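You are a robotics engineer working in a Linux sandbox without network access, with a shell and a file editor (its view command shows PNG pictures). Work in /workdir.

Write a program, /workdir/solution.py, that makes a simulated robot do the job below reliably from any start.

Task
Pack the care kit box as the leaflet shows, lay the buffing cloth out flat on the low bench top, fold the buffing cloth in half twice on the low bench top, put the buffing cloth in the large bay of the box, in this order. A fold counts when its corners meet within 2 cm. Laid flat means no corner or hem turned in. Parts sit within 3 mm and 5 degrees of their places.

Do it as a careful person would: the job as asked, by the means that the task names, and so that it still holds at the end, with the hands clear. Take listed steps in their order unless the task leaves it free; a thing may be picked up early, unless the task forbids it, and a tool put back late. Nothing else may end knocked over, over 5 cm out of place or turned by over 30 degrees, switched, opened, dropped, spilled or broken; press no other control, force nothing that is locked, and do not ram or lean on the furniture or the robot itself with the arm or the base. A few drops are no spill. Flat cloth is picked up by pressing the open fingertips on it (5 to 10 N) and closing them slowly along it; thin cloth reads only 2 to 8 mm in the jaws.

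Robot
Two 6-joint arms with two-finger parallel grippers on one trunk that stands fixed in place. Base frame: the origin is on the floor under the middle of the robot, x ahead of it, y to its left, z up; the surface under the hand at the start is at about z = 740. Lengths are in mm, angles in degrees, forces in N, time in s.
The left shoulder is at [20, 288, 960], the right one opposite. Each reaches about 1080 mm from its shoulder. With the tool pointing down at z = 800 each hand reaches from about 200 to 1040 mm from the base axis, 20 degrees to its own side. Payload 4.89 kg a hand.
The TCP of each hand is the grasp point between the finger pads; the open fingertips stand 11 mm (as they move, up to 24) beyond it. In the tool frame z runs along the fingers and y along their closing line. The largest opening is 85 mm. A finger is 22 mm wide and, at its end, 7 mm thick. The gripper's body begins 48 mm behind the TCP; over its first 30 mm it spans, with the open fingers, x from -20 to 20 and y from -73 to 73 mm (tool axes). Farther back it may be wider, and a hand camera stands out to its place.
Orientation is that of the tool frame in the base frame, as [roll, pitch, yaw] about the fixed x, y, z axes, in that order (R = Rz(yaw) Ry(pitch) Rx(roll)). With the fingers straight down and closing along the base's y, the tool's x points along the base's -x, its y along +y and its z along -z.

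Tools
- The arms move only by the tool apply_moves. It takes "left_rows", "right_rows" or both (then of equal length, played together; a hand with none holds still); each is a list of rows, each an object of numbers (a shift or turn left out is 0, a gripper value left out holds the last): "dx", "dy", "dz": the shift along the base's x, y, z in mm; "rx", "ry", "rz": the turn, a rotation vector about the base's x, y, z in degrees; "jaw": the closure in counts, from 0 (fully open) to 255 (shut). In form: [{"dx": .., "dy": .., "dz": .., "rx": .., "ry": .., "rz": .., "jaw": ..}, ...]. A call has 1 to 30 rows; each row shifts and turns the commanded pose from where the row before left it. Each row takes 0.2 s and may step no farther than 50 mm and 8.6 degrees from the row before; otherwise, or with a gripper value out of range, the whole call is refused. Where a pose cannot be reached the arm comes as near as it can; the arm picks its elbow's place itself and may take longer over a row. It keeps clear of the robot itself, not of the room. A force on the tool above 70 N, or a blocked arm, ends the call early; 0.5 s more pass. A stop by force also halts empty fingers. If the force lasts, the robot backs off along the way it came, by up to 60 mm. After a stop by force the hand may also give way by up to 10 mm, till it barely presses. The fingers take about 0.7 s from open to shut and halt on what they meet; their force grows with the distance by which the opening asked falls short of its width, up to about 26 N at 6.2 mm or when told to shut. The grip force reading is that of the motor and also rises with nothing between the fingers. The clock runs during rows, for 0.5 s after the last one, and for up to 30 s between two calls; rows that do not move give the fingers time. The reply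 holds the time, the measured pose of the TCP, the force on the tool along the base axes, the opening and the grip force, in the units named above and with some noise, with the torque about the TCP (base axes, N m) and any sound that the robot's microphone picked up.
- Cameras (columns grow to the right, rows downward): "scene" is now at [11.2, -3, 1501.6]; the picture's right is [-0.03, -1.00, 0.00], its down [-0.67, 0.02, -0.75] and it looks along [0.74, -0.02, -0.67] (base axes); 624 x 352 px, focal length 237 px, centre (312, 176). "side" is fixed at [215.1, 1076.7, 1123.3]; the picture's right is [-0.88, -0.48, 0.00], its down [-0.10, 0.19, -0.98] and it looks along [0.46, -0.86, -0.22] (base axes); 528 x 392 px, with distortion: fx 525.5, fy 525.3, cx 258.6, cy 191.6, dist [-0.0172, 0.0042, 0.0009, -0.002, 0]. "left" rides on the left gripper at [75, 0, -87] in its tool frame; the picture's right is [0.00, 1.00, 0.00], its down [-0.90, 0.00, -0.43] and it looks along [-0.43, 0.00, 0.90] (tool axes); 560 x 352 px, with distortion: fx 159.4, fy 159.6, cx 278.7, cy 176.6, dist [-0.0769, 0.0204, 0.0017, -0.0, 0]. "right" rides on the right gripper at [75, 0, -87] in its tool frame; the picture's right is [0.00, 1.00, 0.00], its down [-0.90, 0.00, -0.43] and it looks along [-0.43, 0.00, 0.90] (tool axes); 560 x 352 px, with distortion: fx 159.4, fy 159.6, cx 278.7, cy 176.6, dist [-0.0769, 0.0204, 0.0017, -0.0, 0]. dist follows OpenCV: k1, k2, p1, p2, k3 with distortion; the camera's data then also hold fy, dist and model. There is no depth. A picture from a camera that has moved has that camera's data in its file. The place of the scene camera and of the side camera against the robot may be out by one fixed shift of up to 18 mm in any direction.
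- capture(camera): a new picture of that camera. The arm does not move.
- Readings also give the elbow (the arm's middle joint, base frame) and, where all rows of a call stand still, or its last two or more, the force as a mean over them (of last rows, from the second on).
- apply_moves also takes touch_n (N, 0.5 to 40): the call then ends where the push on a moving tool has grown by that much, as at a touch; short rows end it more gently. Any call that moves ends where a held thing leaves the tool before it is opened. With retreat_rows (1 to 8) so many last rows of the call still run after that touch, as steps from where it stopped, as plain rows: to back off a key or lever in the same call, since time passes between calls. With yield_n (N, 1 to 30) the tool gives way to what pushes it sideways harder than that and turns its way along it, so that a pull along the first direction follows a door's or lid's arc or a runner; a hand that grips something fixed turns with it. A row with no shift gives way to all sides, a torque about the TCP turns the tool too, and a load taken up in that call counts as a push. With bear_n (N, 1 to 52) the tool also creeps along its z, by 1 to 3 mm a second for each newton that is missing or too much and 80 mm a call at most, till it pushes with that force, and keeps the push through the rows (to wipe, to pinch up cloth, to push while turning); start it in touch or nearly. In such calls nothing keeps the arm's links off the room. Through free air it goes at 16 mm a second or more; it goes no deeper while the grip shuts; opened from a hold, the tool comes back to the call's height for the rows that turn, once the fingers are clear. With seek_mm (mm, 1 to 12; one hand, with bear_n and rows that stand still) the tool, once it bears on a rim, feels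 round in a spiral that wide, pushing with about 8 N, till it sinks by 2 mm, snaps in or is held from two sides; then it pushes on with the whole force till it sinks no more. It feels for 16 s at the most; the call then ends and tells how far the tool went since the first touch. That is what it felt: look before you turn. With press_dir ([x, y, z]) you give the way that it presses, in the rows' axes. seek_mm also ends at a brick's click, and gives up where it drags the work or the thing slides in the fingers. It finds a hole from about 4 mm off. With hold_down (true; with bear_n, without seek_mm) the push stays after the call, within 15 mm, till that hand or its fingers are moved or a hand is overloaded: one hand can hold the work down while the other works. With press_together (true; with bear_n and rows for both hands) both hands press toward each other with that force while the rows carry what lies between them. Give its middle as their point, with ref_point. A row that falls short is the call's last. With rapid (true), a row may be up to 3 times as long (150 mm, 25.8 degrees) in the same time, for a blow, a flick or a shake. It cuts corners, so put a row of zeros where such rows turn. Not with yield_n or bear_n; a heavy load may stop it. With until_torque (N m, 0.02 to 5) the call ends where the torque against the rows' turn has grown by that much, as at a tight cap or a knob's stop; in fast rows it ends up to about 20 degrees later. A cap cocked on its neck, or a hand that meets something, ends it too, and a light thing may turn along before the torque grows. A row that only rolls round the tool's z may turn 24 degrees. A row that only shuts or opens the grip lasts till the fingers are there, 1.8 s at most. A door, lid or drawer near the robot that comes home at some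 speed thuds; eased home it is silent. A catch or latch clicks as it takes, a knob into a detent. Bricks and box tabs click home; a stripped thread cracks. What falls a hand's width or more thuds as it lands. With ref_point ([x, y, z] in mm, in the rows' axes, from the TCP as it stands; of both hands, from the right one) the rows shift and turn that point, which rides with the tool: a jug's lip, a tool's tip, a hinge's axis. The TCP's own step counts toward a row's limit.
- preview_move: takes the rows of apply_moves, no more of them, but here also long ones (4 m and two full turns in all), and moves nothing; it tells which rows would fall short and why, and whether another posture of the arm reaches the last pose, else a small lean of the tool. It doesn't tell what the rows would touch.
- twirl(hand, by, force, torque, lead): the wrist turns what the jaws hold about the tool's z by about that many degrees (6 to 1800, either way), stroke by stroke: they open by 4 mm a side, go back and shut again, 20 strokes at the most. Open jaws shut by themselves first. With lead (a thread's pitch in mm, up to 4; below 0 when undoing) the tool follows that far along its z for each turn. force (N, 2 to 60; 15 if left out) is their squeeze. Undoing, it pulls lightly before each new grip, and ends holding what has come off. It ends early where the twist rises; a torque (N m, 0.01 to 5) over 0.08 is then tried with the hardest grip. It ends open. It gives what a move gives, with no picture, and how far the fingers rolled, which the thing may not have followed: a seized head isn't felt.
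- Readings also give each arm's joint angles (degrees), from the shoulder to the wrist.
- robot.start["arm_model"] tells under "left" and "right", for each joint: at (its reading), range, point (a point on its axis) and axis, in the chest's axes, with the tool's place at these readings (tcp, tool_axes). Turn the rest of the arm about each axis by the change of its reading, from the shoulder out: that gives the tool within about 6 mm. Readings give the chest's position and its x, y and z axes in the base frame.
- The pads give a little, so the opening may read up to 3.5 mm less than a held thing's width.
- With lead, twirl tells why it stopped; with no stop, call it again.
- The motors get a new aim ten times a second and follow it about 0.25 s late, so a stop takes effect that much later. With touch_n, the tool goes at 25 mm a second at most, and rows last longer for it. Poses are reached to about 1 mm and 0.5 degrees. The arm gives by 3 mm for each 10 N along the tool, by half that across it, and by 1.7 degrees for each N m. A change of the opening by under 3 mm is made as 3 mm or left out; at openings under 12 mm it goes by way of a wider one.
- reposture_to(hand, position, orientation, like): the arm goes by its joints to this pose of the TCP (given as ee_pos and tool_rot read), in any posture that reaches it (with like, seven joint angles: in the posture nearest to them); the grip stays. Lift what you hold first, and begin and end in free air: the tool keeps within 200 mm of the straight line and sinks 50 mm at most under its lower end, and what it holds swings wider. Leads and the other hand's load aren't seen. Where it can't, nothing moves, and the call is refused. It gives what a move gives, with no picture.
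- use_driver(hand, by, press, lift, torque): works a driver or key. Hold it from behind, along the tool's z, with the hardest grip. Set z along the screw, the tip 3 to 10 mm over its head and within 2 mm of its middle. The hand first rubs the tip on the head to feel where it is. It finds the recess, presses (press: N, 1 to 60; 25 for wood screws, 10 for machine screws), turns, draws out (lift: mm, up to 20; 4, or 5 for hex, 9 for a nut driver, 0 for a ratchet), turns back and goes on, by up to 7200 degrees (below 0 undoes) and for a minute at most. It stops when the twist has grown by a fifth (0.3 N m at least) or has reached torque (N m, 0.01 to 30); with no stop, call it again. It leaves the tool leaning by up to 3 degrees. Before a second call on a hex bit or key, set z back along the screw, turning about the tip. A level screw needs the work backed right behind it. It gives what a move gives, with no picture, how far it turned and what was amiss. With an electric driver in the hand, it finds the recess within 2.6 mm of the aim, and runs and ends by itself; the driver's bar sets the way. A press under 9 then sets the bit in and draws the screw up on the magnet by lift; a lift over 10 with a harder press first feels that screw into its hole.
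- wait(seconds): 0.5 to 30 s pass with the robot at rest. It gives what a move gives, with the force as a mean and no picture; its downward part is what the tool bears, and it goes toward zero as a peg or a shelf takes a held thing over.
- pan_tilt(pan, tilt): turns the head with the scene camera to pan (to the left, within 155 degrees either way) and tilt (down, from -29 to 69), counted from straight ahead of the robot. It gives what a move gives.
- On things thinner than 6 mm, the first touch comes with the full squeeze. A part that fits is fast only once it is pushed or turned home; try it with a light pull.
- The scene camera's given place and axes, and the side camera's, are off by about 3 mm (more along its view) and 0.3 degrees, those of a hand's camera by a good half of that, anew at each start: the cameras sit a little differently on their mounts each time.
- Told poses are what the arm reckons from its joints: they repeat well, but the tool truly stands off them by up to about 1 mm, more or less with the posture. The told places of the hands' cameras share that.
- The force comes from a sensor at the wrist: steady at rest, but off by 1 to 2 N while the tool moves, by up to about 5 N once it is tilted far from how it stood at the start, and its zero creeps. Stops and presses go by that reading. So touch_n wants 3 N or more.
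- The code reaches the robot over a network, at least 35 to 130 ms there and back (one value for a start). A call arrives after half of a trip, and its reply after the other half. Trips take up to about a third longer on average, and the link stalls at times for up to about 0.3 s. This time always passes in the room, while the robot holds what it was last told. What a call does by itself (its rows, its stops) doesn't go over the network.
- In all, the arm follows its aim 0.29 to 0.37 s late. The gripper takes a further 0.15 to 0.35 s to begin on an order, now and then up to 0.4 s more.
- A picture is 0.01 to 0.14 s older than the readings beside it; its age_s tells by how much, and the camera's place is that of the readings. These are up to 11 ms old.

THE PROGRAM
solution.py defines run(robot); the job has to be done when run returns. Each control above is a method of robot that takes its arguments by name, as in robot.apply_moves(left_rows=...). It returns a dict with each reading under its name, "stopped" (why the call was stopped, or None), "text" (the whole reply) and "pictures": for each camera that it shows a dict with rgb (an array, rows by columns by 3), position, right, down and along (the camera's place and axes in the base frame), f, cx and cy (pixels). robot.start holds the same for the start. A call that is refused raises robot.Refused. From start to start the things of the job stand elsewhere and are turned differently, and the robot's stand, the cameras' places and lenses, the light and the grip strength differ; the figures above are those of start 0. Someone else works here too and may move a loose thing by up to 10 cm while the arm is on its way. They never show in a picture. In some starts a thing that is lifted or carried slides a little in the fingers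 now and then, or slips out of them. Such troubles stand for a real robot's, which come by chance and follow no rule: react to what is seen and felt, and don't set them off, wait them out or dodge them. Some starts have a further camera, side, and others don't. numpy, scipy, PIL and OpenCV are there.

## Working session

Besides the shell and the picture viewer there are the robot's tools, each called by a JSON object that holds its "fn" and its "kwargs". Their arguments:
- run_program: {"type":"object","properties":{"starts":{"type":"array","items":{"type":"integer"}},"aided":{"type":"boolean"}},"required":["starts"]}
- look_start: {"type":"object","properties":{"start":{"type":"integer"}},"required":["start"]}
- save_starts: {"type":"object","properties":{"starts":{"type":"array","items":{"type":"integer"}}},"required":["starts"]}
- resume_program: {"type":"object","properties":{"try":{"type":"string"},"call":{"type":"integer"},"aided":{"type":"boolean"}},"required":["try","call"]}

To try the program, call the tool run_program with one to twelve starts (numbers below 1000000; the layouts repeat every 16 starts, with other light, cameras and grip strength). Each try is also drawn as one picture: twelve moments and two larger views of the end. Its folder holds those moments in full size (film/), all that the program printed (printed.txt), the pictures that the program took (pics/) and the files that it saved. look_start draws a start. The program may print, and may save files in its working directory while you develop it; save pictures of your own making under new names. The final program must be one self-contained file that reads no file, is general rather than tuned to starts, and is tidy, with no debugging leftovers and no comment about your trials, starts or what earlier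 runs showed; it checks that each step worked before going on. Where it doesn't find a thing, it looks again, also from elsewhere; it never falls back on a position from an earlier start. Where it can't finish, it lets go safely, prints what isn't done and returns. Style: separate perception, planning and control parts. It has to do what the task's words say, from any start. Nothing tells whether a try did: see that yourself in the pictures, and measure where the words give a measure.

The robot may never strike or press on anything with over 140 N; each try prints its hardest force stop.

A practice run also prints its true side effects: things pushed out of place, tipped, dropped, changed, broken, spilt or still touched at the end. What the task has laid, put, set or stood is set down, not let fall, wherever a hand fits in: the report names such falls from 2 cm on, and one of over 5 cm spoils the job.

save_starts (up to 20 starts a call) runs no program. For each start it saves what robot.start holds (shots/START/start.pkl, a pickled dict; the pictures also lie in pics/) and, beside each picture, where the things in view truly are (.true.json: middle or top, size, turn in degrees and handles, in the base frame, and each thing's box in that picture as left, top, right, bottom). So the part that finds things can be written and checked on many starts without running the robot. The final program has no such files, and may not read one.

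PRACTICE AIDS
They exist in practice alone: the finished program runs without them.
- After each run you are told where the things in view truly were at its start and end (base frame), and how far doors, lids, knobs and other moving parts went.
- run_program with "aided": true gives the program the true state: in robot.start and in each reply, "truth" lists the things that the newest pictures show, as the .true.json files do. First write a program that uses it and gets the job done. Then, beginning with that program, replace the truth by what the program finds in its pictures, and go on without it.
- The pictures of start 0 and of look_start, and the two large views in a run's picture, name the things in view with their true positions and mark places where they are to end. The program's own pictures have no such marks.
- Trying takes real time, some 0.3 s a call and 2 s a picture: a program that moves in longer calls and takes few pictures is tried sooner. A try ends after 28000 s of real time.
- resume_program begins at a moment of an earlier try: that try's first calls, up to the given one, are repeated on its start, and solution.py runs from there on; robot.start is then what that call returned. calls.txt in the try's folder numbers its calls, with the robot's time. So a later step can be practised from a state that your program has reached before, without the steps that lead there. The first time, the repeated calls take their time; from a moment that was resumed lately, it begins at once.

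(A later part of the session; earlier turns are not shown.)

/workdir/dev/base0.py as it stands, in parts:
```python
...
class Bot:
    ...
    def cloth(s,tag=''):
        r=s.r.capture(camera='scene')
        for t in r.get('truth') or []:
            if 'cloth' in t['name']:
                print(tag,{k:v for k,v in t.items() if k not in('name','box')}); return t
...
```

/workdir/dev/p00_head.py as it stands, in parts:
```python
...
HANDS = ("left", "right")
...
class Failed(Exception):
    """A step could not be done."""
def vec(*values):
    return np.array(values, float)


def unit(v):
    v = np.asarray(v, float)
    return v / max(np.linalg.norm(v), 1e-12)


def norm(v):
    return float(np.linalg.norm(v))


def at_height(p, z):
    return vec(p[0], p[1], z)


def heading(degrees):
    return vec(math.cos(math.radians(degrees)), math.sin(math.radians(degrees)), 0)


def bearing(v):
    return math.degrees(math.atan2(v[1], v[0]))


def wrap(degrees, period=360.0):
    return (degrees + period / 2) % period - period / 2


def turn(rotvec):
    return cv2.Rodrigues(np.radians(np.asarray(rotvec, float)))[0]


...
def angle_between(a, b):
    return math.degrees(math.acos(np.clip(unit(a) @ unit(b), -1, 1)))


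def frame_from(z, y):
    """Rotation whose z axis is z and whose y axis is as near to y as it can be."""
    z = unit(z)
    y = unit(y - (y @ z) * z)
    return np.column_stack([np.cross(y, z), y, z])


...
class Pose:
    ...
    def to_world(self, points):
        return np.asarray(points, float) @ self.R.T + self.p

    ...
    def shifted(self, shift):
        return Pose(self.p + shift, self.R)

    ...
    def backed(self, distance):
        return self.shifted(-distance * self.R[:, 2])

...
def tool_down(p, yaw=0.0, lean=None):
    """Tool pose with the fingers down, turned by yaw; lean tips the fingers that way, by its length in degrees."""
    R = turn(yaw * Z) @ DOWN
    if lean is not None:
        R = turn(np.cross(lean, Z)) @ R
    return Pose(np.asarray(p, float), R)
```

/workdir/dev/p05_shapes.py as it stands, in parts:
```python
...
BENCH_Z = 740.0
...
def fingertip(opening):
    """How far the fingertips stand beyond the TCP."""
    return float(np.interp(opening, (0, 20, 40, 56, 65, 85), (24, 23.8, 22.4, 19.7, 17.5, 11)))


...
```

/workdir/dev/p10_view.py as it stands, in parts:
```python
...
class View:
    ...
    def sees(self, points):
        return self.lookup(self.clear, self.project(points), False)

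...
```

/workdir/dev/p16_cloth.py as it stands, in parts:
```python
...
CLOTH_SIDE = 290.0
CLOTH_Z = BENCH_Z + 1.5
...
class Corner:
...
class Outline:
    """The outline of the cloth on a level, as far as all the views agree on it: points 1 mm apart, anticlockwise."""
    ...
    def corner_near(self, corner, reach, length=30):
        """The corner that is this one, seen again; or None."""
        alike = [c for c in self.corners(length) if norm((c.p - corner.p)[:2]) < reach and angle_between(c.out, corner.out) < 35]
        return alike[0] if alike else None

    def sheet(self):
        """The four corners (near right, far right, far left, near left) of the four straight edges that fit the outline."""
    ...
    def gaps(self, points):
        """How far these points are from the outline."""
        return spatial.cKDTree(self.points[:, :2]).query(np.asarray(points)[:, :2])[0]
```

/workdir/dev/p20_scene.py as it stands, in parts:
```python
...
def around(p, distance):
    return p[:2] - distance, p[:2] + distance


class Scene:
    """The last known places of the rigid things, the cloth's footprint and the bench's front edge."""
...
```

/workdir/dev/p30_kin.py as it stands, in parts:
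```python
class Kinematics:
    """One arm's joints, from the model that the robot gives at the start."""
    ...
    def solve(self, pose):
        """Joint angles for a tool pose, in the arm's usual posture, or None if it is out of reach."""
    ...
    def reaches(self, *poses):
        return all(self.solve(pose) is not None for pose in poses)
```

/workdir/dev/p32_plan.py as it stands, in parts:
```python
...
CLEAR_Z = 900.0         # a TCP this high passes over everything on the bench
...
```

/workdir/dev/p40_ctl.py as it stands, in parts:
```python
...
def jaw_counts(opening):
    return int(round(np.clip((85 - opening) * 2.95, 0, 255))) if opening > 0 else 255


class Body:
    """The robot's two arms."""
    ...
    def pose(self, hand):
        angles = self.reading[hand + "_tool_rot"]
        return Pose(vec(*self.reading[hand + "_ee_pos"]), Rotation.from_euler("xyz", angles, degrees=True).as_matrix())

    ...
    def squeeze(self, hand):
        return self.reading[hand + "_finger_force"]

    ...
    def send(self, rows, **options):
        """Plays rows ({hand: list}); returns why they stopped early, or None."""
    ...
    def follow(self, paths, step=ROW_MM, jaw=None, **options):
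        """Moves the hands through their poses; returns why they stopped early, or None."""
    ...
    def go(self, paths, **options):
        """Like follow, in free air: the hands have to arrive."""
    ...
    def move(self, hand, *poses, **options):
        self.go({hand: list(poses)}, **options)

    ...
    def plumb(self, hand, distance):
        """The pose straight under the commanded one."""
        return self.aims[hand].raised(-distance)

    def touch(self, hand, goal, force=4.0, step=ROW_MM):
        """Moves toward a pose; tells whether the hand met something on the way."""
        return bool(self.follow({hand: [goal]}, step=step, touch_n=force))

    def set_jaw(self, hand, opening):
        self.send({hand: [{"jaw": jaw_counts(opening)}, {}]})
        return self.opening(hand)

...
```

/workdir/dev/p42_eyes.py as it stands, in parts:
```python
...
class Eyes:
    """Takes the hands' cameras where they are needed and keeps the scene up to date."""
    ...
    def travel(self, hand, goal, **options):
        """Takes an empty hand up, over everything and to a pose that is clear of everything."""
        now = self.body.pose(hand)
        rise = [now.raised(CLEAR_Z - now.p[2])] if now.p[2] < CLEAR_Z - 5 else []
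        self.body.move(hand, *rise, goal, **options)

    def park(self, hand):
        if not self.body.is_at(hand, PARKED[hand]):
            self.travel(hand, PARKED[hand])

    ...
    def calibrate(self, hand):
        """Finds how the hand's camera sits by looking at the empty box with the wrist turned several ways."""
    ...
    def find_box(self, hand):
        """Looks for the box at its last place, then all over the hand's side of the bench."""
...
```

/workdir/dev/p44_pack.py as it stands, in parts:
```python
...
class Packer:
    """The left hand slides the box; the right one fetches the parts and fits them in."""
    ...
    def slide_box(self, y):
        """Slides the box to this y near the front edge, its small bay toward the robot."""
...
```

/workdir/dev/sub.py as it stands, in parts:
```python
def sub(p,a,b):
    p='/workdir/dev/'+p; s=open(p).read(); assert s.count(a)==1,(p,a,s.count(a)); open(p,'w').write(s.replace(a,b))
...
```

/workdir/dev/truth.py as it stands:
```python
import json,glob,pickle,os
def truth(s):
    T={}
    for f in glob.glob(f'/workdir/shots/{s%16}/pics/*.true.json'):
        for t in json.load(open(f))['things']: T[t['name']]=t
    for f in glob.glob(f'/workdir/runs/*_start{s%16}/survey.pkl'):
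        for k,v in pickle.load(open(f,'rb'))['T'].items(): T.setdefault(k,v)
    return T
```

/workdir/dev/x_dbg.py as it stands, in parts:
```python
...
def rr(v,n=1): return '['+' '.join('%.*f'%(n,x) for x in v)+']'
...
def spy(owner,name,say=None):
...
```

View /tmp/drape.png

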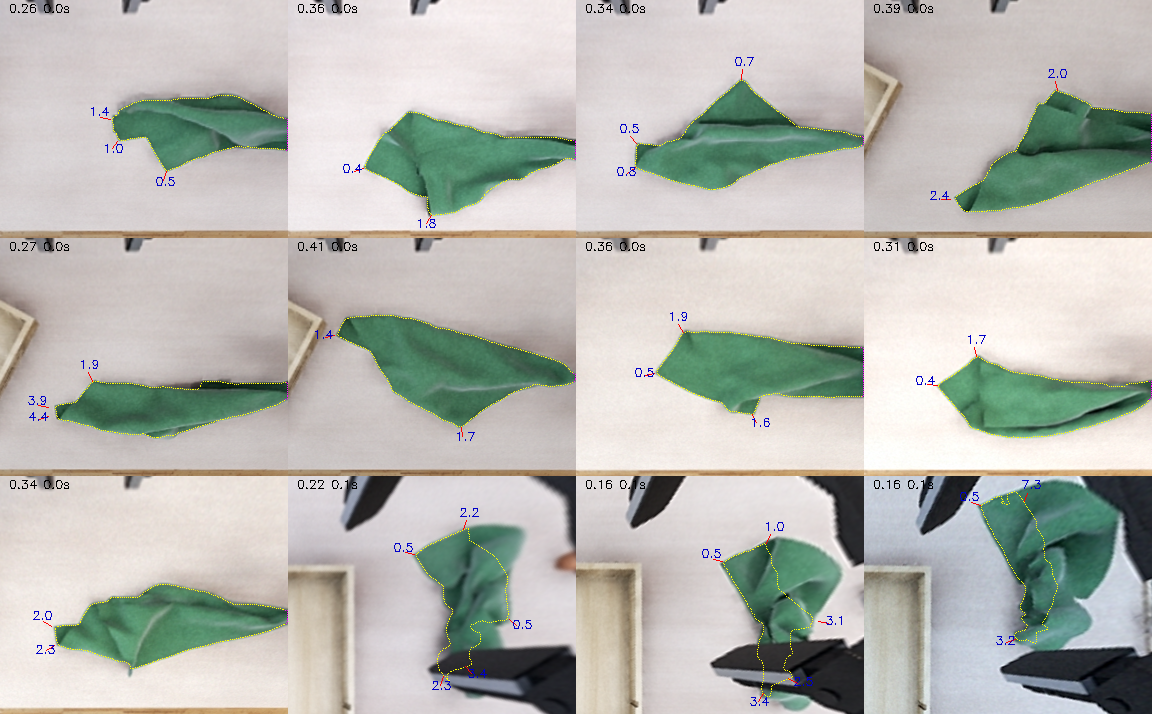

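```bash
cd /workdir/dev; cat >> p16_cloth.py <<'E'


class ClothSight:
    """What some views show of the cloth: its outline, and the corners that lie on the bench."""

    def __init__(self, views, region):
        self.outline = Outline(views, region)
        singles, self.corners = [Outline([view], region) for view in views], []
        for corner in sorted((c for single in singles for c in single.corners()), key=lambda c: c.flaw):
            if all(norm(corner.p - known.p) > 20 for known in self.corners):
                seen = [single for view, single in zip(views, singles) if single and view.sees(corner.p + 6 * np.r_[np.eye(3), -np.eye(3)]).all()]
                raised = max([single.gaps([corner.p])[0] for single in seen], default=0.0)
                self.corners.append(Corner(corner.p, corner.out, math.hypot(corner.flaw, max(raised - 3, 0) / 6)))
        self.corners.sort(key=lambda c: c.flaw)

    def openness(self):
        return self.outline.area / CLOTH_SIDE ** 2

    def unevenness(self):
        """By how many mm the outline fails to be the whole square; a turned-in corner or hem makes it large."""
        corners = self.outline.sheet()
        ends = np.roll(corners, -1, axis=0)
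        rim = np.concatenate([np.linspace(a, b, 40) for a, b in zip(corners, ends)])
        short = CLOTH_SIDE - np.linalg.norm(ends - corners, axis=1)
        return float(max(self.outline.gaps(rim).max(), short.max() / 2))
E
cat > p34_cloth_plan.py <<'E'


# ======================================================================================
# Planning: the cloth
# ======================================================================================
SIDES = {"left": 1, "right": -1}
CLOTH_Y = -55.0         # the middle of the stretch of bench on which the cloth is worked
PINCH_OPENING = 40.0
OVERHANG = 21.0         # how far a hem is drawn over the front edge to be gripped
HEM_INSET = 18.0        # from a corner along the hem to the middle of the fingers


def tips_down(p, yaw, lean=None):
    """The tool pose that has the shut fingertips at p."""
    return tool_down(p, yaw, lean).backed(fingertip(0))


def tips_reaching(arm, p, yaw):
    """Like tips_down, leaning outward as far as the arm needs to."""
    outward = unit(at_height(p - arm.base, 0))
    for lean in range(0, 70, 5):
        tool = tips_down(p, yaw, lean * outward)
        if arm.reaches(tool, tool.shifted(12 * outward)):
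            return tool
    raise Failed("the cloth is out of reach")


def hem_tool(p, pitch, yaw, camera_side):
    """The tool pose with the fingertips at p, pointing along yaw and pitched down, one finger above the other."""
    z = heading(yaw) * math.cos(math.radians(pitch)) - Z * math.sin(math.radians(pitch))
    return Pose(np.asarray(p, float), frame_from(z, np.cross(z, camera_side * heading(yaw + 90)))).backed(fingertip(0))


@dataclass
class Pinch:
    tool: Pose          # with the open fingertips on the cloth
    yaw: float
    out: float          # bearing of the corner's diagonal

    def yaw_for(self, out):
        """The tool's yaw with which the pinched corner points this way."""
        return self.yaw + wrap(out - self.out)


def plan_pinch(arm, corner, outs):
    """The best way to pinch a corner, with which it can then be turned to these bearings; None if it is out of reach."""
    out, options = bearing(corner.out), []
    hems = [heading(out + 135), heading(out - 135)]
    for skew, flip, lean in itertools.product((0, 22, -22, 45, -45), (0, 180), (0, 10, 20, 30)):
        along = heading(out + skew)
        p = at_height(corner.p + sum((13 + 13 * abs(np.cross(along, hem)[2])) * hem for hem in hems), CLOTH_Z)
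        yaw = wrap(out + skew + flip)
        pinch = Pinch(tool_down(p, yaw, lean * along * np.sign(along @ (p - arm.base))).backed(fingertip(PINCH_OPENING)), yaw, out)
        yaws = [wrap(pinch.yaw_for(o)) for o in outs]
        inward = max(0, math.sin(math.radians(yaws[-1])) * np.sign(arm.base[1]))       # the camera toward the other hand
        options.append((abs(skew) / 45 + lean / 12 + max(map(abs, yaws)) / 100 + 2 * inward, pinch))
    for _, pinch in sorted(options, key=lambda option: option[0]):
        if arm.reaches(pinch.tool, pinch.tool.raised(-10), pinch.tool.raised(70)):
            return pinch
    return None


def tip_of(outline, direction):
    """The outline's farthest point in a direction, taken for a corner."""
    p = outline.points[np.argmax(outline.points @ direction)]
    near = outline.points[np.linalg.norm(outline.points - p, axis=1) < 45]
    return Corner(p, unit(p - near.mean(axis=0)), 9.0)


def hem_corners(corners, flaw):
    """Two true corners at the ends of one edge as {hand: Corner}, the edge that faces the robot best; or None."""
    pairs = []
    for left, right in itertools.permutations([c for c in corners if c.flaw < flaw], 2):
        along = left.p - right.p
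        facing = bearing(along) + 90
        if abs(norm(along) - CLOTH_SIDE + 5) < 20 and max(abs(wrap(bearing(left.out) - facing + 45)), abs(wrap(bearing(right.out) - facing - 45))) < 25:
            pairs.append((abs(wrap(facing - 180)), {"left": left, "right": right}))
    return min(pairs, key=lambda pair: pair[0]) if pairs else (180.0, None)
E
cat > p46_cloth.py <<'E'


# ======================================================================================
# Control: handling the cloth
# ======================================================================================
PRESS_DOWN = [0, 0, -1]
HIGH_LOOK_Z = 1075.0


class ClothHands:
    """What the hands can do with the cloth."""

    def __init__(self, body, eyes, scene):
        self.body, self.eyes, self.scene = body, eyes, scene

    def region(self):
        return (self.scene.front - 45, -480), (self.scene.front + 500, 330)

    def find(self, hand="right"):
        """Looks at the cloth from above till all its outline has been seen."""
        self.eyes.park("left" if hand == "right" else "right")
        near = self.scene.cloth.mean(axis=0) if len(self.scene.cloth) else vec(self.scene.front + 200, CLOTH_Y - 100, 0)
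        look = lambda p, shift: self.eyes.look(hand, at_height(p + shift, HIGH_LOOK_Z), at_height(p, BENCH_Z), yaws=(0, 30, -30))
        views = [look(near, side * 70 * Y) for side in (-1, 1)]
        for elsewhere in (vec(0, -220, 0), vec(0, 220, 0), vec(160, 0, 0), vec(-100, 0, 0)):
            outline = Outline(views, self.region())
            if outline and outline.sure.all():
                break
            views.append(look(outline.points[~outline.sure].mean(axis=0) if outline else near + elsewhere, 0 * Y))
        sight = ClothSight(views, self.region())
        if not sight.outline:
            raise Failed("the cloth wasn't found")
        self.scene.cloth = at_height(sight.outline.middle, BENCH_Z)[None]
        return sight

    def look_again(self, hand, corner, reach=25.0):
        """A corner as the hand's camera shows it from close by, or None."""
        return Outline([self.eyes.view(hand)], around(corner.p, 90), corner.p[2]).corner_near(corner, reach)

    def pinch(self, hand, corner, outs):
        """Pinches up the cloth at a corner; returns the Pinch."""
        arm = self.body.arms[hand]
        pinch = plan_pinch(arm, corner, outs)
        self.eyes.travel(hand, Pose(at_height(pinch.tool.p, CLEAR_Z), pinch.tool.R), jaw=85)
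        self.body.move(hand, pinch.tool.raised(65))
        outline = Outline([self.eyes.view(hand)], around(corner.p, 90))
        if not outline or outline.gaps([corner.p])[0] > 25:
            raise Failed("the cloth has moved")
        seen = outline.corner_near(corner, 25)
        if seen:
            pinch = Pinch(pinch.tool.shifted(seen.p - corner.p), pinch.yaw, pinch.out)
        self.body.move(hand, pinch.tool.raised(22), jaw=PINCH_OPENING)
        self.body.touch(hand, pinch.tool.raised(-10), 4)
        closing = [{"jaw": jaw_counts(opening)} for opening in np.linspace(PINCH_OPENING, 12, 5)[1:]]
        self.body.send({hand: closing + [{"jaw": 255}, {}]}, bear_n=6, press_dir=PRESS_DOWN)
        self.body.move(hand, self.body.pose(hand).raised(20), step=15)
        if not self.has_cloth(hand):
            raise Failed("the cloth is not in the fingers")
        return pinch

    def has_cloth(self, hand):
        return self.body.opening(hand) > 0.5 and self.body.squeeze(hand) > 1.5

    def carry(self, paths, step=30.0):
        """Moves hands that hold the cloth; they have to keep it."""
        self.body.go(paths, step=step)
        if not all(self.has_cloth(hand) for hand in paths):
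            raise Failed("the cloth slipped from the fingers")

    def unpinch(self, hands):
        """Sets the pinched cloth on the bench and spreads its pleat by opening the fingers on it."""
        for hand in hands:
            self.body.touch(hand, self.body.plumb(hand, 40), 3)
        opening = [{"jaw": jaw_counts(opening)} for opening in np.linspace(0, PINCH_OPENING, 5)[1:]]
        self.body.send({hand: opening + [{}] for hand in hands}, bear_n=3, press_dir=PRESS_DOWN)
        self.lift_off(hands)

    def lift_off(self, hands):
        self.body.go({hand: [self.body.pose(hand).raised(70)] for hand in hands}, step=20)

    def slide(self, starts, ends, opening=0.0, force=4.0):
        """Presses the fingertips on the cloth and slides it along the bench. Places are {hand: (point, yaw)}."""
        tools = {}
        for hand, (p, yaw) in starts.items():
            tools[hand] = tips_reaching(self.body.arms[hand], at_height(p, CLOTH_Z), yaw).backed(fingertip(opening) - fingertip(0))
            self.eyes.travel(hand, Pose(at_height(tools[hand].p, CLEAR_Z - 30), tools[hand].R), jaw=opening)
        self.body.go({hand: [tool.raised(22)] for hand, tool in tools.items()})
        for hand, tool in tools.items():
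            self.body.touch(hand, tool.raised(-10), 3)
        count = max(math.ceil(max(norm((ends[h][0] - starts[h][0])[:2]) / 14, abs(ends[h][1] - starts[h][1]) / 6.5, 1)) for h in starts)
        rows = {}
        for hand, tool in tools.items():
            shift, swing = at_height(ends[hand][0] - starts[hand][0], 0) / count, (ends[hand][1] - starts[hand][1]) / count
            lever = at_height(tool.p - starts[hand][0], 0)
            steps = [shift + (turn((i + 1) * swing * Z) - turn(i * swing * Z)) @ lever for i in range(count)]
            rows[hand] = [{}] + [{"dx": float(s[0]), "dy": float(s[1]), "rz": swing} for s in steps] + [{}]
        for first in range(0, count + 2, Body.ROWS_PER_CALL):
            self.body.send({hand: r[first:first + Body.ROWS_PER_CALL] for hand, r in rows.items()}, bear_n=force, press_dir=PRESS_DOWN)
        self.lift_off(list(starts))

    def draw_to_edge(self, corners):
        """Drags the cloth by two corners till the hem between them stands out over the front edge."""
        along = unit(corners["left"].p - corners["right"].p)
        inward, half = np.cross(along, Z), norm(corners["left"].p - corners["right"].p) / 2
        starts = {hand: (corner.p - SIDES[hand] * 28 * along + 45 * inward, 0.0) for hand, corner in corners.items()}
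        swing = 90 - bearing(along)
        ends = {hand: (vec(self.scene.front - OVERHANG + 45, CLOTH_Y + SIDES[hand] * (half - 28 + 2), 0), swing) for hand in corners}
        self.slide(starts, ends)
        seen = {}
        for hand in corners:
            expected = vec(self.scene.front - OVERHANG, CLOTH_Y + SIDES[hand] * half, CLOTH_Z - 3)
            seen[hand] = self.look_again(hand, Corner(expected, heading(180 - 45 * SIDES[hand]), 0.0))
        if not all(seen.values()):
            raise Failed("the cloth's hem is not at the edge")
        return seen

    def grip_hem(self, places, opening=45.0, z=BENCH_Z - 1):
        """Takes the hem that stands out over the front edge. Places are {hand: (y, the camera's side)}."""
        x = self.scene.front - 1
        stages = [(x - 50, 860, 60), (x - 52, 800, 45), (x - 42, z + 8, 15)]
        self.body.go({h: [hem_tool((sx, y, sz), pitch, 0, side) for sx, sz, pitch in stages] for h, (y, side) in places.items()}, jaw=opening)
        self.body.go({h: [hem_tool((x, y, z), 15, 0, side)] for h, (y, side) in places.items()}, step=15)
        self.body.send({hand: [{"jaw": 255}, {}] for hand in places})
        if not all(self.has_cloth(hand) for hand in places):
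            raise Failed("the hem is not in the fingers")
        return {hand: vec(x, y, z) for hand, (y, _) in places.items()}

    def drop(self):
        """Gives up whatever the hands hold, low over the middle of the bench."""
        for hand in HANDS:
            if self.has_cloth(hand) and self.body.pose(hand).p[2] > BENCH_Z + 50:
                holding = [h for h in HANDS if self.has_cloth(h)]
                places = {h: vec(self.scene.front + 170, CLOTH_Y + SIDES[h] * 105 * (len(holding) - 1), 0) for h in holding}
                heights = (max(self.body.pose(hand).p[2], 900), BENCH_Z + 55)
                self.body.follow({h: [Pose(at_height(places[h], z), self.body.pose(h).R) for z in heights] for h in holding}, step=25)
        for hand in HANDS:
            self.body.set_jaw(hand, PINCH_OPENING)
        for hand in HANDS:
            if self.body.pose(hand).p[2] < CLEAR_Z - 5:
                now = self.body.pose(hand)
                self.body.follow({hand: [now.backed(30), Pose(at_height(now.backed(30).p, CLEAR_Z), now.R)]})


class Spreader:
    """Lays the cloth out flat: hung from two neighbouring corners, it is drawn onto the bench over the front edge."""
    DRAPES = (-90, -135, -45, 180, 0, 90)       # which way the held corner points while the cloth trails behind it

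    def __init__(self, hands):
        self.hands, self.body, self.eyes, self.scene = hands, hands.body, hands.eyes, hands.scene

    def spread(self):
        trouble = None
        for _ in range(10):
            try:
                sight = self.hands.find()
                if self.is_flat(sight):
                    return sight
                swing, corners = hem_corners(sight.corners, 1.3)
                if swing < 40:
                    self.turn_over(corners)
                else:
                    self.open_out(sight)
            except Failed as failure:
                trouble = failure
                self.hands.drop()
        raise Failed(f"the cloth is not laid out flat ({trouble})")

    def is_flat(self, sight):
        return sight.openness() > 0.92 and sight.unevenness() < 7 and sight.outline.points[:, 0].min() > self.scene.front

    def open_out(self, sight):
        """Takes one corner, trails the cloth till a neighbouring corner shows, takes that too, and lays the cloth."""
        arm = self.body.arms["right"]
        first = next((c for c in sight.corners if c.flaw < 2), None) or tip_of(sight.outline, -Y)
        if plan_pinch(arm, first, (-90, -45)) is None:
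            p = first.p - 45 * first.out
            goal = p + 130 * unit(vec(self.scene.front + 100, CLOTH_Y, p[2]) - p)
            self.hands.slide({"right": (p, 0.0)}, {"right": (goal, 0.0)})
            self.scene.cloth += (goal - p) / 2
            return
        pinches = {"right": self.hands.pinch("right", first, (-90, -45))}
        for attempt, out in enumerate(self.DRAPES):
            held = self.trail(pinches["right"].yaw_for(out))
            middle = held + vec(0, 240, 0)
            view = self.eyes.look("left", at_height(middle, 1040), at_height(middle, BENCH_Z), yaws=(0, 30, -30))
            corners = Outline([view], around(middle, 220)).corners()
            second = next((c for c in corners if 200 < norm(c.p - held) < 285 and c.flaw < 1.3 + 0.4 * attempt), None)
            if second and first.flaw < 2:
                break
            self.eyes.park("left")
            if first.flaw >= 2:
                break
        if not (second and first.flaw < 2):
            self.carry_tips({"right": [(at_height(held, BENCH_Z + 15), pinches["right"].yaw_for(out))]})
            self.hands.unpinch(["right"])
            self.scene.cloth = middle[None]
            return
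        left_out = 45 if second.p[0] > held[0] else 135
        pinches["left"] = self.hands.pinch("left", second, (left_out,))
        yaws = {"left": pinches["left"].yaw_for(left_out), "right": pinches["right"].yaw_for(-60)}
        self.lay(lambda hand, p, _: tips_reaching(self.body.arms[hand], p, yaws[hand]), 102, 21)
        self.hands.unpinch(HANDS)

    def carry_tips(self, paths):
        self.hands.carry({hand: [tips_reaching(self.body.arms[hand], p, yaw) for p, yaw in path] for hand, path in paths.items()})

    def trail(self, yaw):
        """Lets the cloth hang from the right hand and trails it down along the bench; returns where the fingertips end."""
        x, now = self.scene.front + 140, self.body.pose("right")
        self.hands.carry({"right": [Pose(at_height(now.p, 900), now.R)]}, step=40)
        start = bearing(-now.R[:, 0])
        end = vec(x, CLOTH_Y - 215, BENCH_Z + 50)
        self.carry_tips({"right": [(vec(x, CLOTH_Y - 70, 1130), start), (vec(x, CLOTH_Y + 100, 1140), yaw), (vec(x, CLOTH_Y + 150, 1135), yaw)]})
        self.carry_tips({"right": [(vec(x, CLOTH_Y + 90, 1080), yaw), (end, yaw)]})
        return end

    def turn_over(self, corners):
        """Takes the cloth by its near hem and lays it anew, so that the far corners hang out and pass over the edge."""
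        corners = self.hands.draw_to_edge(corners)
        tips = self.hands.grip_hem({h: (c.p[1] - SIDES[h] * HEM_INSET, SIDES[h]) for h, c in corners.items()})
        half = (tips["left"][1] - tips["right"][1]) / 2 - 2
        rise = ((0, 16, 15), (30, 60, 35))
        self.hands.carry({h: [hem_tool(tips[h] + vec(dx, 0, dz), pitch, 0, SIDES[h]) for dx, dz, pitch in rise] for h in HANDS}, step=20)
        self.lay(lambda hand, p, pitch: hem_tool(p, pitch, 0, SIDES[hand]), half, OVERHANG, stretch=False)
        self.body.send({hand: [{"jaw": jaw_counts(50)}, {}, {}] for hand in HANDS})
        self.hands.lift_off(HANDS)

    def lay(self, tool_at, half, depth, stretch=True):
        """Lets the cloth hang from both hands, and draws it onto the bench over the front edge."""
        front = self.scene.front
        both = lambda *stages: {h: [tool_at(h, vec(front + x, CLOTH_Y + SIDES[h] * half, z), pitch) for x, z, pitch in stages] for h in HANDS}
        self.hands.carry(both((110, 900, 60), (60, 1045, 75)))
        if stretch:
            wide = {hand: [self.body.aims[hand].shifted(SIDES[hand] * 50 * Y)] for hand in HANDS}
            self.body.follow(wide, step=4, touch_n=3)
            half = norm(np.subtract(*(self.body.pose(hand).to_world(fingertip(0) * Z) for hand in HANDS))) / 2 - 4
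        end = CLOTH_SIDE - depth + 14
        self.hands.carry(both((-30, 1040, 75), (-30, 900, 75), (70, 800, 80), (end - 50, 770, 80), (end, 752, 80)))
        self.scene.cloth = vec(front + 160, CLOTH_Y, BENCH_Z)[None]
E
cat > x_clog.py <<'E'
# cloth logging (development only)
def tc():
    t=CTX['truth'].get('buffing cloth'); return 'TRUE '+' '.join(rr(c,0) for c in t['own_corners'])+' top %.0f open %.2f'%(t['top_z'],t['lies_open']) if t else ''
cs=lambda c:'%s %.0f f%.1f'%(rr(c.p[:2],0),bearing(c.out),c.flaw) if c else 'None'
spy(ClothHands,'find',lambda r,*a:'open %.2f uneven %.1f '%(r.openness(),r.unevenness())+' | '.join(map(cs,r.corners[:5]))+' '+tc())
spy(ClothHands,'pinch',lambda r,s,h,c,o:'%s %s yaw %.0f lean %.0f o%.1f/%.0f %s'%(h,cs(c),r.yaw,angle_between(r.tool.R[:,2],-Z),s.body.opening(h),s.body.squeeze(h),tc()))
spy(ClothHands,'draw_to_edge',lambda r,*a:' | '.join(map(cs,r.values()))+' '+tc())
spy(ClothHands,'grip_hem',lambda r,s,*a,**k:' '.join('o%.1f/%.0f'%(s.body.opening(h),s.body.squeeze(h)) for h in r))
spy(ClothHands,'slide'); spy(ClothHands,'drop'); spy(Spreader,'trail',lambda r,s,y:'yaw %.0f'%y); spy(Spreader,'turn_over',lambda r,s,c:'t=%.0f'%s.body.reading['time_s']); spy(Spreader,'open_out',lambda r,s,c:'t=%.0f'%s.body.reading['time_s'])
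spy(Spreader,'lay',lambda r,s,*a,**k:'apart %.0f'%norm(np.subtract(*(s.body.pose(h).to_world(24*Z) for h in HANDS)))); spy(Spreader,'spread',lambda r,s:'FLAT t=%.0f'%s.body.reading['time_s'])
E
cat > c1.py <<'E'
def cloth_ready(robot):
    body, scene = Body(robot), Scene()
    eyes = Eyes(body, scene); packer = Packer(body, eyes, scene)
    eyes.park("right"); eyes.find_box("left"); eyes.calibrate("left"); packer.slide_box(120); eyes.park("left")
    eyes.find_box("right"); eyes.calibrate("right"); eyes.park("right"); packer.slide_box(305)
    return body, scene, eyes, packer
def run(robot):
    body, scene, eyes, packer = cloth_ready(robot)
    hands = ClothHands(body, eyes, scene)
    try: Spreader(hands).spread()
    except Failed as f: print('Not done', f)
E
cat build.sh; cat mock.py
```

```text
#!/bin/bash
# build.sh [exp files...]: concatenates the parts (and experiment files) into solution.py
cd /workdir; cat dev/p[0-9]*.py "$@" > solution.py; python3 -c "import ast;ast.parse(open('solution.py').read())"
"""Kinematic mock robot to catch script bugs offline. usage: mock.py start"""
import sys,pickle,os,numpy as np,copy
os.chdir('/tmp'); sys.path.insert(0,'/workdir/dev')
from truth import truth
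G={}; exec(compile(open('/workdir/solution.py').read(),'solution.py','exec'),G)
from scipy.spatial.transform import Rotation
class Mock:
    class Refused(Exception): pass
    def __init__(s,n):
        s.start=pickle.load(open(f'/workdir/shots/{n}/start.pkl','rb')); s.T=list(truth(n).values()); s.start['truth']=s.T
        s.K={h:G['Kinematics'](s.start,h) for h in G['HANDS']}; s.r=dict(s.start); s.t=0; s.n=0
        s.P={h:G['Pose'](np.array(s.start[h+'_ee_pos']),Rotation.from_euler('xyz',s.start[h+'_tool_rot'],degrees=True).as_matrix()) for h in s.K}
    def apply_moves(s,left_rows=None,right_rows=None,**o):
        s.n+=1
        for h,rows in (('left',left_rows),('right',right_rows)):
            if not rows: continue
            assert 1<=len(rows)<=30
            bad=None
            for r in rows:
                d=np.array([r.get(k,0) for k in ('dx','dy','dz')],float); w=np.array([r.get(k,0) for k in ('rx','ry','rz')],float)
                assert np.linalg.norm(d)<=50 and np.linalg.norm(w)<=8.6,(d,w)
                s.P[h]=G['Pose'](s.P[h].p+d,G['turn'](w)@s.P[h].R); q=s.K[h].solve(s.P[h])
                if q is None: bad=s.P[h]
                else:
                    if abs(q[5]-s.r[h+'_joint angles'][6])>60: print('ROLL JUMP',h,s.n)
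                    s.r[h+'_joint angles']=list(np.insert(q,2,0))
                if 'jaw' in r: s.r[h+'_opening']=max(85-r['jaw']/2.95,2.); s.r[h+'_finger_force']=25
            if bad: print('UNREACHABLE call',s.n,h,bad.p.round(),bad.R[:,2].round(2))
            s.r[h+'_ee_pos']=list(s.P[h].p); s.r[h+'_tool_rot']=list(Rotation.from_matrix(s.P[h].R).as_euler('xyz',degrees=True))
        s.t+=.2*len(left_rows or right_rows)+.6; s.r.update(time_s=round(s.t,1),stopped=None,text=''); return dict(s.r)
    def wait(s,seconds): s.t+=seconds; return dict(s.r,stopped=None)
    def pan_tilt(s,pan,tilt): return dict(s.r,stopped=None)
    def capture(s,camera):
        p=dict(s.start['pictures'].get(camera,s.start['pictures']['scene']))
        if camera in s.P:
            P=s.P[camera]; p.update(position=list(P.to_world([75,0,-87])),right=list(P.R@[0,1,0]),down=list(P.R@[-.9026,0,-.4305]),along=list(P.R@[-.4305,0,.9026]))
        return dict(pictures={camera:p},truth=s.T)
m=Mock(int(sys.argv[1])); G['run'](m); print('mock ok: calls',m.n,'time',round(m.t))
```

```bash
cd /workdir/dev; cat > m1.py <<'E'
def run(robot):
    global Outline
    body, scene = Body(robot), Scene(); scene.front=FRONT
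    eyes = Eyes(body, scene); hands = ClothHands(body, eyes, scene); sp=Spreader(hands)
    class O:
        def __init__(s,*a): pass
        def gaps(s,p): return [0]
        def corner_near(s,c,r): return c
        def corners(s): return [Corner(vec(FRONT+140+SG*100,-20,741.5),heading(90-SG*80),.5)]
    Outline=O
    for SG in (1,-1):
      for p in (vec(938,-119,741.5),vec(1030,-59,741.5),vec(890,-140,741.5)):
        eyes.park('left'); eyes.park('right')
        class S: corners=[Corner(p,heading(76),.5)]
        scene.cloth=p[None].copy(); print(SG,p); sp.open_out(S)
    sp.turn_over({'left':Corner(vec(FRONT+20,95,741.5),heading(135),0),'right':Corner(vec(FRONT+40,-195,741.5),heading(225),0)})
E
cd ..; for F in 610 660; do echo "FRONT=$F" > /tmp/f.py; dev/build.sh /tmp/f.py dev/m1.py; python3 dev/mock.py 0 2>&1 | tail -22; done
```

```text
1 [ 938.  -119.   741.5]
UNREACHABLE call 3 right [ 922. -144.  900.] [ 0.  0. -1.]
UNREACHABLE call 9 right [ 922. -144.  900.] [-0. -0. -1.]
1 [1030.   -59.   741.5]
1 [ 890.  -140.   741.5]
-1 [ 938.  -119.   741.5]
UNREACHABLE call 81 right [ 922. -144.  900.] [-0.  0. -1.]
UNREACHABLE call 87 right [ 922. -144.  900.] [ 0.  0. -1.]
-1 [1030.   -59.   741.5]
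-1 [ 890.  -140.   741.5]
UNREACHABLE call 164 right [ 544. -182.  753.] [ 0.97 -0.   -0.26]
UNREACHABLE call 165 right [ 558. -182.  751.] [ 0.97 -0.   -0.26]
mock ok: calls 171 time 402
1 [ 938.  -119.   741.5]
UNREACHABLE call 3 right [ 922. -144.  900.] [ 0.  0. -1.]
UNREACHABLE call 9 right [ 922. -144.  900.] [-0. -0. -1.]
1 [1030.   -59.   741.5]
1 [ 890.  -140.   741.5]
-1 [ 938.  -119.   741.5]
UNREACHABLE call 81 right [ 922. -144.  900.] [-0. -0. -1.]
UNREACHABLE call 87 right [ 922. -144.  900.] [ 0.  0. -1.]
-1 [1030.   -59.   741.5]
-1 [ 890.  -140.   741.5]
mock ok: calls 171 time 404
```

```bash
cd /workdir/dev; cat > /tmp/a.py <<'E'
exec(open('/workdir/dev/lib.py').read())
Kinematics.MARGIN=np.zeros(6)-20
for s in (0,15):
  st=pickle.load(open(f'/workdir/shots/{s}/start.pkl','rb'))
  for h,y,side in (('right',-182,-1),('left',72,1),('right',-20,1),('left',-55,1),('left',0,1)):
    K=Kinematics(st,h)
    for x,z in ((568,748),(609,739)):
        print(s,h,y,x,[K.solve(hem_tool((x,y,z),p,0,side)).round(0).tolist() for p in (15,20)])
print(K.range.T)
E
python3 /tmp/a.py | head -12;  python3 /tmp/a.py | tail -2
```

```text
0 right -182 568 [[21.0, 71.0, 125.0, 270.0, 110.0, -84.0], [20.0, 67.0, 128.0, 264.0, 109.0, -83.0]]
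0 right -182 609 [[18.0, 71.0, 120.0, 266.0, 108.0, -85.0], [18.0, 68.0, 123.0, 259.0, 107.0, -84.0]]
0 left 72 568 [[36.0, 69.0, 114.0, 255.0, 125.0, -79.0], [35.0, 65.0, 117.0, 248.0, 123.0, -76.0]]
0 left 72 609 [[33.0, 70.0, 109.0, 252.0, 122.0, -81.0], [32.0, 66.0, 112.0, 245.0, 120.0, -78.0]]
0 right -20 568 [[41.0, 69.0, 108.0, 247.0, 130.0, 103.0], [41.0, 65.0, 111.0, 240.0, 128.0, 106.0]]
0 right -20 609 [[38.0, 70.0, 103.0, 245.0, 127.0, 101.0], [38.0, 67.0, 106.0, 238.0, 125.0, 105.0]]
0 left -55 568 [[48.0, 70.0, 98.0, 236.0, 136.0, -74.0], [47.0, 66.0, 101.0, 229.0, 134.0, -70.0]]
0 left -55 609 [[44.0, 72.0, 93.0, 234.0, 133.0, -76.0], [44.0, 68.0, 96.0, 228.0, 131.0, -72.0]]
0 left 0 568 [[43.0, 69.0, 105.0, 244.0, 131.0, -76.0], [43.0, 65.0, 108.0, 237.0, 130.0, -73.0]]
0 left 0 609 [[40.0, 71.0, 101.0, 242.0, 128.0, -78.0], [39.0, 67.0, 104.0, 235.0, 127.0, -74.0]]
15 right -182 568 [[21.0, 71.0, 125.0, 271.0, 110.0, -84.0], [20.0, 67.0, 128.0, 264.0, 109.0, -83.0]]
15 right -182 609 [[18.0, 71.0, 120.0, 266.0, 108.0, -85.0], [18.0, 68.0, 123.0, 259.0, 107.0, -84.0]]
[[-170.  -95.    2.  -66. -170. -175.]
 [ 170.  112.  164.  273.  170.  175.]]
```

```bash
cd /workdir/dev; cat sub.py; python3 - <<'E'
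from sub import *
sub('p34_cloth_plan.py','HEM_INSET = 18.0','HEM_PITCH = 18.0        # the fingers point down by this much when they take it\nHEM_INSET = 18.0')
sub('p46_cloth.py','(x - 42, z + 8, 15)]','(x - 42, z + 8, HEM_PITCH)]')
sub('p46_cloth.py','hem_tool((x, y, z), 15, 0, side)','hem_tool((x, y, z), HEM_PITCH, 0, side)')
sub('p46_cloth.py','rise = ((0, 16, 15), (30, 60, 35))','rise = ((0, 16, HEM_PITCH), (30, 60, 35))')
sub('p46_cloth.py','self.eyes.travel(hand, Pose(at_height(pinch.tool.p, CLEAR_Z), pinch.tool.R), jaw=85)','self.eyes.travel(hand, tips_reaching(arm, at_height(corner.p, CLEAR_Z - 24), pinch.yaw), jaw=85)')
sub('p46_cloth.py','''        self.hands.carry({"right": [Pose(at_height(now.p, 900), now.R)]}, step=40)
        start = bearing(-now.R[:, 0])
''','''        start, tips = bearing(-now.R[:, 0]), now.to_world(fingertip(0) * Z)
''')
sub('p46_cloth.py','''{"right": [(vec(x, CLOTH_Y - 70, 1130), start), ''','''{"right": [(at_height(tips, 860), start), (vec(x, CLOTH_Y - 70, 1130), start), ''')
sub('p46_cloth.py','self.eyes.travel(hand, Pose(at_height(tools[hand].p, CLEAR_Z - 30), tools[hand].R), jaw=opening)','self.eyes.travel(hand, tips_reaching(self.body.arms[hand], at_height(p, CLEAR_Z - 40), yaw), jaw=opening)')
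E
cd ..; for F in 610 660; do echo "FRONT=$F" > /tmp/f.py; dev/build.sh /tmp/f.py dev/m1.py; python3 dev/mock.py 0 2>&1 | tail -22; done; dev/build.sh dev/c1.py dev/x_dbg.py dev/x_clog.py
```

```text
def sub(p,a,b):
    p='/workdir/dev/'+p; s=open(p).read(); assert s.count(a)==1,(p,a,s.count(a)); open(p,'w').write(s.replace(a,b))
def between(p,a,b,new):
    p='/workdir/dev/'+p; s=open(p).read(); i=s.index(a); j=s.index(b,i) if b else len(s); open(p,'w').write(s[:i]+new+s[j:])
1 [ 938.  -119.   741.5]
1 [1030.   -59.   741.5]
1 [ 890.  -140.   741.5]
-1 [ 938.  -119.   741.5]
-1 [1030.   -59.   741.5]
-1 [ 890.  -140.   741.5]
mock ok: calls 165 time 398
1 [ 938.  -119.   741.5]
1 [1030.   -59.   741.5]
1 [ 890.  -140.   741.5]
-1 [ 938.  -119.   741.5]
-1 [1030.   -59.   741.5]
-1 [ 890.  -140.   741.5]
mock ok: calls 165 time 399
```

```bash
cd /workdir/dev; python3 - <<'E'
from sub import *
sub('p46_cloth.py','        for _ in range(10):\n            try:\n                sight','        for _ in range(self.ROUNDS):\n            try:\n                sight')
sub('p46_cloth.py','    DRAPES = ','    ROUNDS = 10\n    DRAPES = ')
sub('c1.py','    try: Spreader(hands).spread()','    Spreader.ROUNDS=3\n    try: Spreader(hands).spread()')
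sub('c1.py',"print('Not done', f)","print('Not done', f); hands.find()")
E
cd ..; dev/build.sh dev/c1.py dev/x_dbg.py dev/x_clog.py
```

```text
(no output)
```

{"fn": "run_program", "kwargs": {"starts": [0,7,11,15], "aided": true}}

```text
start 0: the program ran to its end; ended at 448 s after 176 calls; force stops 0; side effects: none; picture: runs/032_start0/film.png
truly, at the start (base frame, mm): care kit box middle [812.0, 246.0, 756.0], turned 163.0 degrees; box divider middle [658.0, -471.0, 762.0], turned -105.0 degrees; well rack middle [750.0, -535.0, 767.0], turned -90.0 degrees; board oil bottle middle [959.0, -512.0, 794.0], turned 79.0 degrees; beeswax tin middle [847.0, -463.0, 769.0], turned 2.0 degrees; wax applicator middle [919.0, -368.0, 754.0], turned 153.0 degrees; sanding cork middle [904.0, -493.0, 776.0], turned -40.0 degrees; buffing cloth middle [836.0, -201.0, 757.0], its own corners [[710.0, -202.0, 743.0], [812.0, -231.0, 741.0], [938.0, -119.0, 741.0], [830.0, -276.0, 741.0]], 27% lying open; low bench top top [1010.0, -200.0, 740.0], turned -90.0 degrees; large bay of the box top [821.0, 276.0, 746.0], turned 163.0 degrees; care kit job board middle [805.0, -535.0, 750.0], turned -90.0 degrees
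truly, at the end (base frame, mm): care kit box middle [769.0, 305.0, 756.0], turned 90.0 degrees; box divider middle [658.0, -471.0, 762.0], turned -105.0 degrees; well rack middle [750.0, -535.0, 767.0], turned -90.0 degrees; board oil bottle middle [959.0, -512.0, 794.0], turned 79.0 degrees; beeswax tin middle [847.0, -463.0, 769.0], turned 2.0 degrees; wax applicator middle [919.0, -368.0, 754.0], turned 153.0 degrees; sanding cork middle [904.0, -493.0, 776.0], turned -40.0 degrees; buffing cloth middle [753.0, -271.0, 754.0], its own corners [[787.0, -259.0, 753.0], [759.0, -247.0, 751.0], [761.0, -134.0, 741.0], [722.0, -221.0, 741.0]], 23% lying open; low bench top top [1010.0, -200.0, 740.0], turned -90.0 degrees; large bay of the box top [800.0, 305.0, 746.0], turned 90.0 degrees
Not done the cloth is not laid out flat (the cloth is out of reach)

start 7: the program ran to its end; ended at 324 s after 145 calls; force stops 0; side effects: none; picture: runs/032_start7/film.png
truly, at the start (base frame, mm): care kit box middle [771.0, 127.0, 756.0], turned -8.0 degrees; box divider middle [647.0, -459.0, 762.0], turned 79.0 degrees; well rack middle [747.0, -521.0, 767.0], turned -80.0 degrees; board oil bottle middle [833.0, -581.0, 794.0], turned 79.0 degrees; beeswax tin middle [829.0, -450.0, 769.0], turned 158.0 degrees; wax applicator middle [916.0, -381.0, 754.0], turned 3.0 degrees; sanding cork middle [941.0, -538.0, 776.0], turned -114.0 degrees; buffing cloth middle [802.0, -215.0, 757.0], its own corners [[697.0, -238.0, 741.0], [794.0, -238.0, 741.0], [890.0, -140.0, 741.0], [781.0, -205.0, 776.0]], 19% lying open; low bench top top [1010.0, -200.0, 740.0], turned -90.0 degrees; large bay of the box top [767.0, 97.0, 746.0], turned -8.0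 degrees
truly, at the end (base frame, mm): care kit box middle [769.0, 305.0, 756.0], turned 90.0 degrees; box divider middle [647.0, -459.0, 762.0], turned 79.0 degrees; well rack middle [747.0, -521.0, 767.0], turned -80.0 degrees; board oil bottle middle [833.0, -581.0, 794.0], turned 79.0 degrees; beeswax tin middle [829.0, -450.0, 769.0], turned 158.0 degrees; wax applicator middle [916.0, -381.0, 754.0], turned 3.0 degrees; sanding cork middle [941.0, -538.0, 776.0], turned -114.0 degrees; buffing cloth middle [822.0, -34.0, 744.0], its own corners [[909.0, -201.0, 741.0], [677.0, -149.0, 741.0], [732.0, 138.0, 748.0], [801.0, 50.0, 753.0]], 70% lying open; low bench top top [1010.0, -200.0, 740.0], turned -90.0 degrees; large bay of the box top [800.0, 305.0, 746.0], turned 90.0 degrees; care kit leaflet middle [1195.0, -125.0, 873.0], turned -91.0 degrees
Not done the cloth is not laid out flat (the cloth is not in the fingers)

start 11: the program ran to its end; ended at 322 s after 137 calls; force stops 0; side effects: none; picture: runs/032_start11/film.png
truly, at the start (base frame, mm): care kit box middle [786.0, -10.0, 756.0], turned 20.0 degrees; box divider middle [668.0, -475.0, 758.0], turned 86.0 degrees; well rack middle [750.0, -585.0, 767.0], turned -90.0 degrees; board oil bottle middle [863.0, -410.0, 758.0], turned -4.0 degrees; beeswax tin middle [826.0, -594.0, 769.0], turned 78.0 degrees; wax applicator middle [911.0, -411.0, 755.0], turned -169.0 degrees; sanding cork middle [993.0, -537.0, 753.0], turned -100.0 degrees; buffing cloth middle [818.0, -245.0, 757.0], its own corners [[681.0, -264.0, 747.0], [806.0, -286.0, 741.0], [906.0, -170.0, 741.0], [812.0, -205.0, 741.0]], 23% lying open; low bench top top [1010.0, -250.0,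 740.0], turned -90.0 degrees; large bay of the box top [797.0, -39.0, 746.0], turned 20.0 degrees; care kit job board middle [805.0, -585.0, 750.0], turned -90.0 degrees
truly, at the end (base frame, mm): care kit box middle [770.0, 306.0, 756.0], turned 90.0 degrees; box divider middle [668.0, -475.0, 758.0], turned 86.0 degrees; well rack middle [750.0, -585.0, 767.0], turned -90.0 degrees; board oil bottle middle [863.0, -410.0, 758.0], turned -4.0 degrees; beeswax tin middle [826.0, -594.0, 769.0], turned 78.0 degrees; wax applicator middle [911.0, -411.0, 755.0], turned -169.0 degrees; sanding cork middle [993.0, -537.0, 753.0], turned -100.0 degrees; buffing cloth middle [784.0, -52.0, 758.0], its own corners [[798.0, -83.0, 741.0], [742.0, -8.0, 756.0], [808.0, -42.0, 800.0], [786.0, 30.0, 742.0]], 16% lying open; low bench top top [1010.0, -250.0, 740.0], turned -90.0 degrees; large bay of the box top [801.0, 305.0, 746.0], turned 90.0 degrees; care kit leaflet middle [1198.0, -198.0, 873.0], turned -91.0 degrees
Not done the cloth is not laid out flat (the cloth is out of reach)

start 15: the program ran to its end; ended at 417 s after 166 calls; force stops 0; side effects: none; picture: runs/032_start15/film.png
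truly, at the start (base frame, mm): care kit box middle [902.0, 113.0, 756.0], turned -175.0 degrees; box divider middle [730.0, -461.0, 765.0], turned -90.0 degrees; well rack middle [800.0, -461.0, 767.0], turned -90.0 degrees; board oil bottle middle [994.0, -483.0, 794.0], turned -178.0 degrees; beeswax tin middle [872.0, -396.0, 769.0], turned -162.0 degrees; wax applicator middle [948.0, -375.0, 776.0], turned -30.0 degrees; sanding cork middle [910.0, -520.0, 776.0], turned 63.0 degrees; buffing cloth middle [916.0, -147.0, 758.0], its own corners [[793.0, -154.0, 741.0], [906.0, -176.0, 741.0], [1030.0, -59.0, 741.0], [893.0, -207.0, 741.0]], 28% lying open; low bench top top [1060.0, -150.0, 740.0], turned -90.0 degrees; large bay of the box top [899.0, 144.0, 746.0], turned -175.0 degrees
truly, at the end (base frame, mm): care kit box middle [821.0, 306.0, 756.0], turned 90.0 degrees; box divider middle [730.0, -461.0, 765.0], turned -90.0 degrees; well rack middle [800.0, -461.0, 767.0], turned -90.0 degrees; board oil bottle middle [994.0, -483.0, 794.0], turned -178.0 degrees; beeswax tin middle [872.0, -396.0, 769.0], turned -162.0 degrees; wax applicator middle [948.0, -375.0, 776.0], turned -30.0 degrees; sanding cork middle [910.0, -520.0, 776.0], turned 63.0 degrees; buffing cloth middle [888.0, -24.0, 744.0], its own corners [[714.0, -90.0, 745.0], [843.0, 166.0, 750.0], [875.0, 38.0, 741.0], [969.0, -216.0, 741.0]], 72% lying open; low bench top top [1060.0, -150.0, 740.0], turned -90.0 degrees; large bay of the box top [852.0, 306.0, 746.0], turned 90.0 degrees; care kit leaflet middle [1249.0, -211.0, 873.0], turned -87.0 degrees
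Not done the cloth is not laid out flat (None)
```

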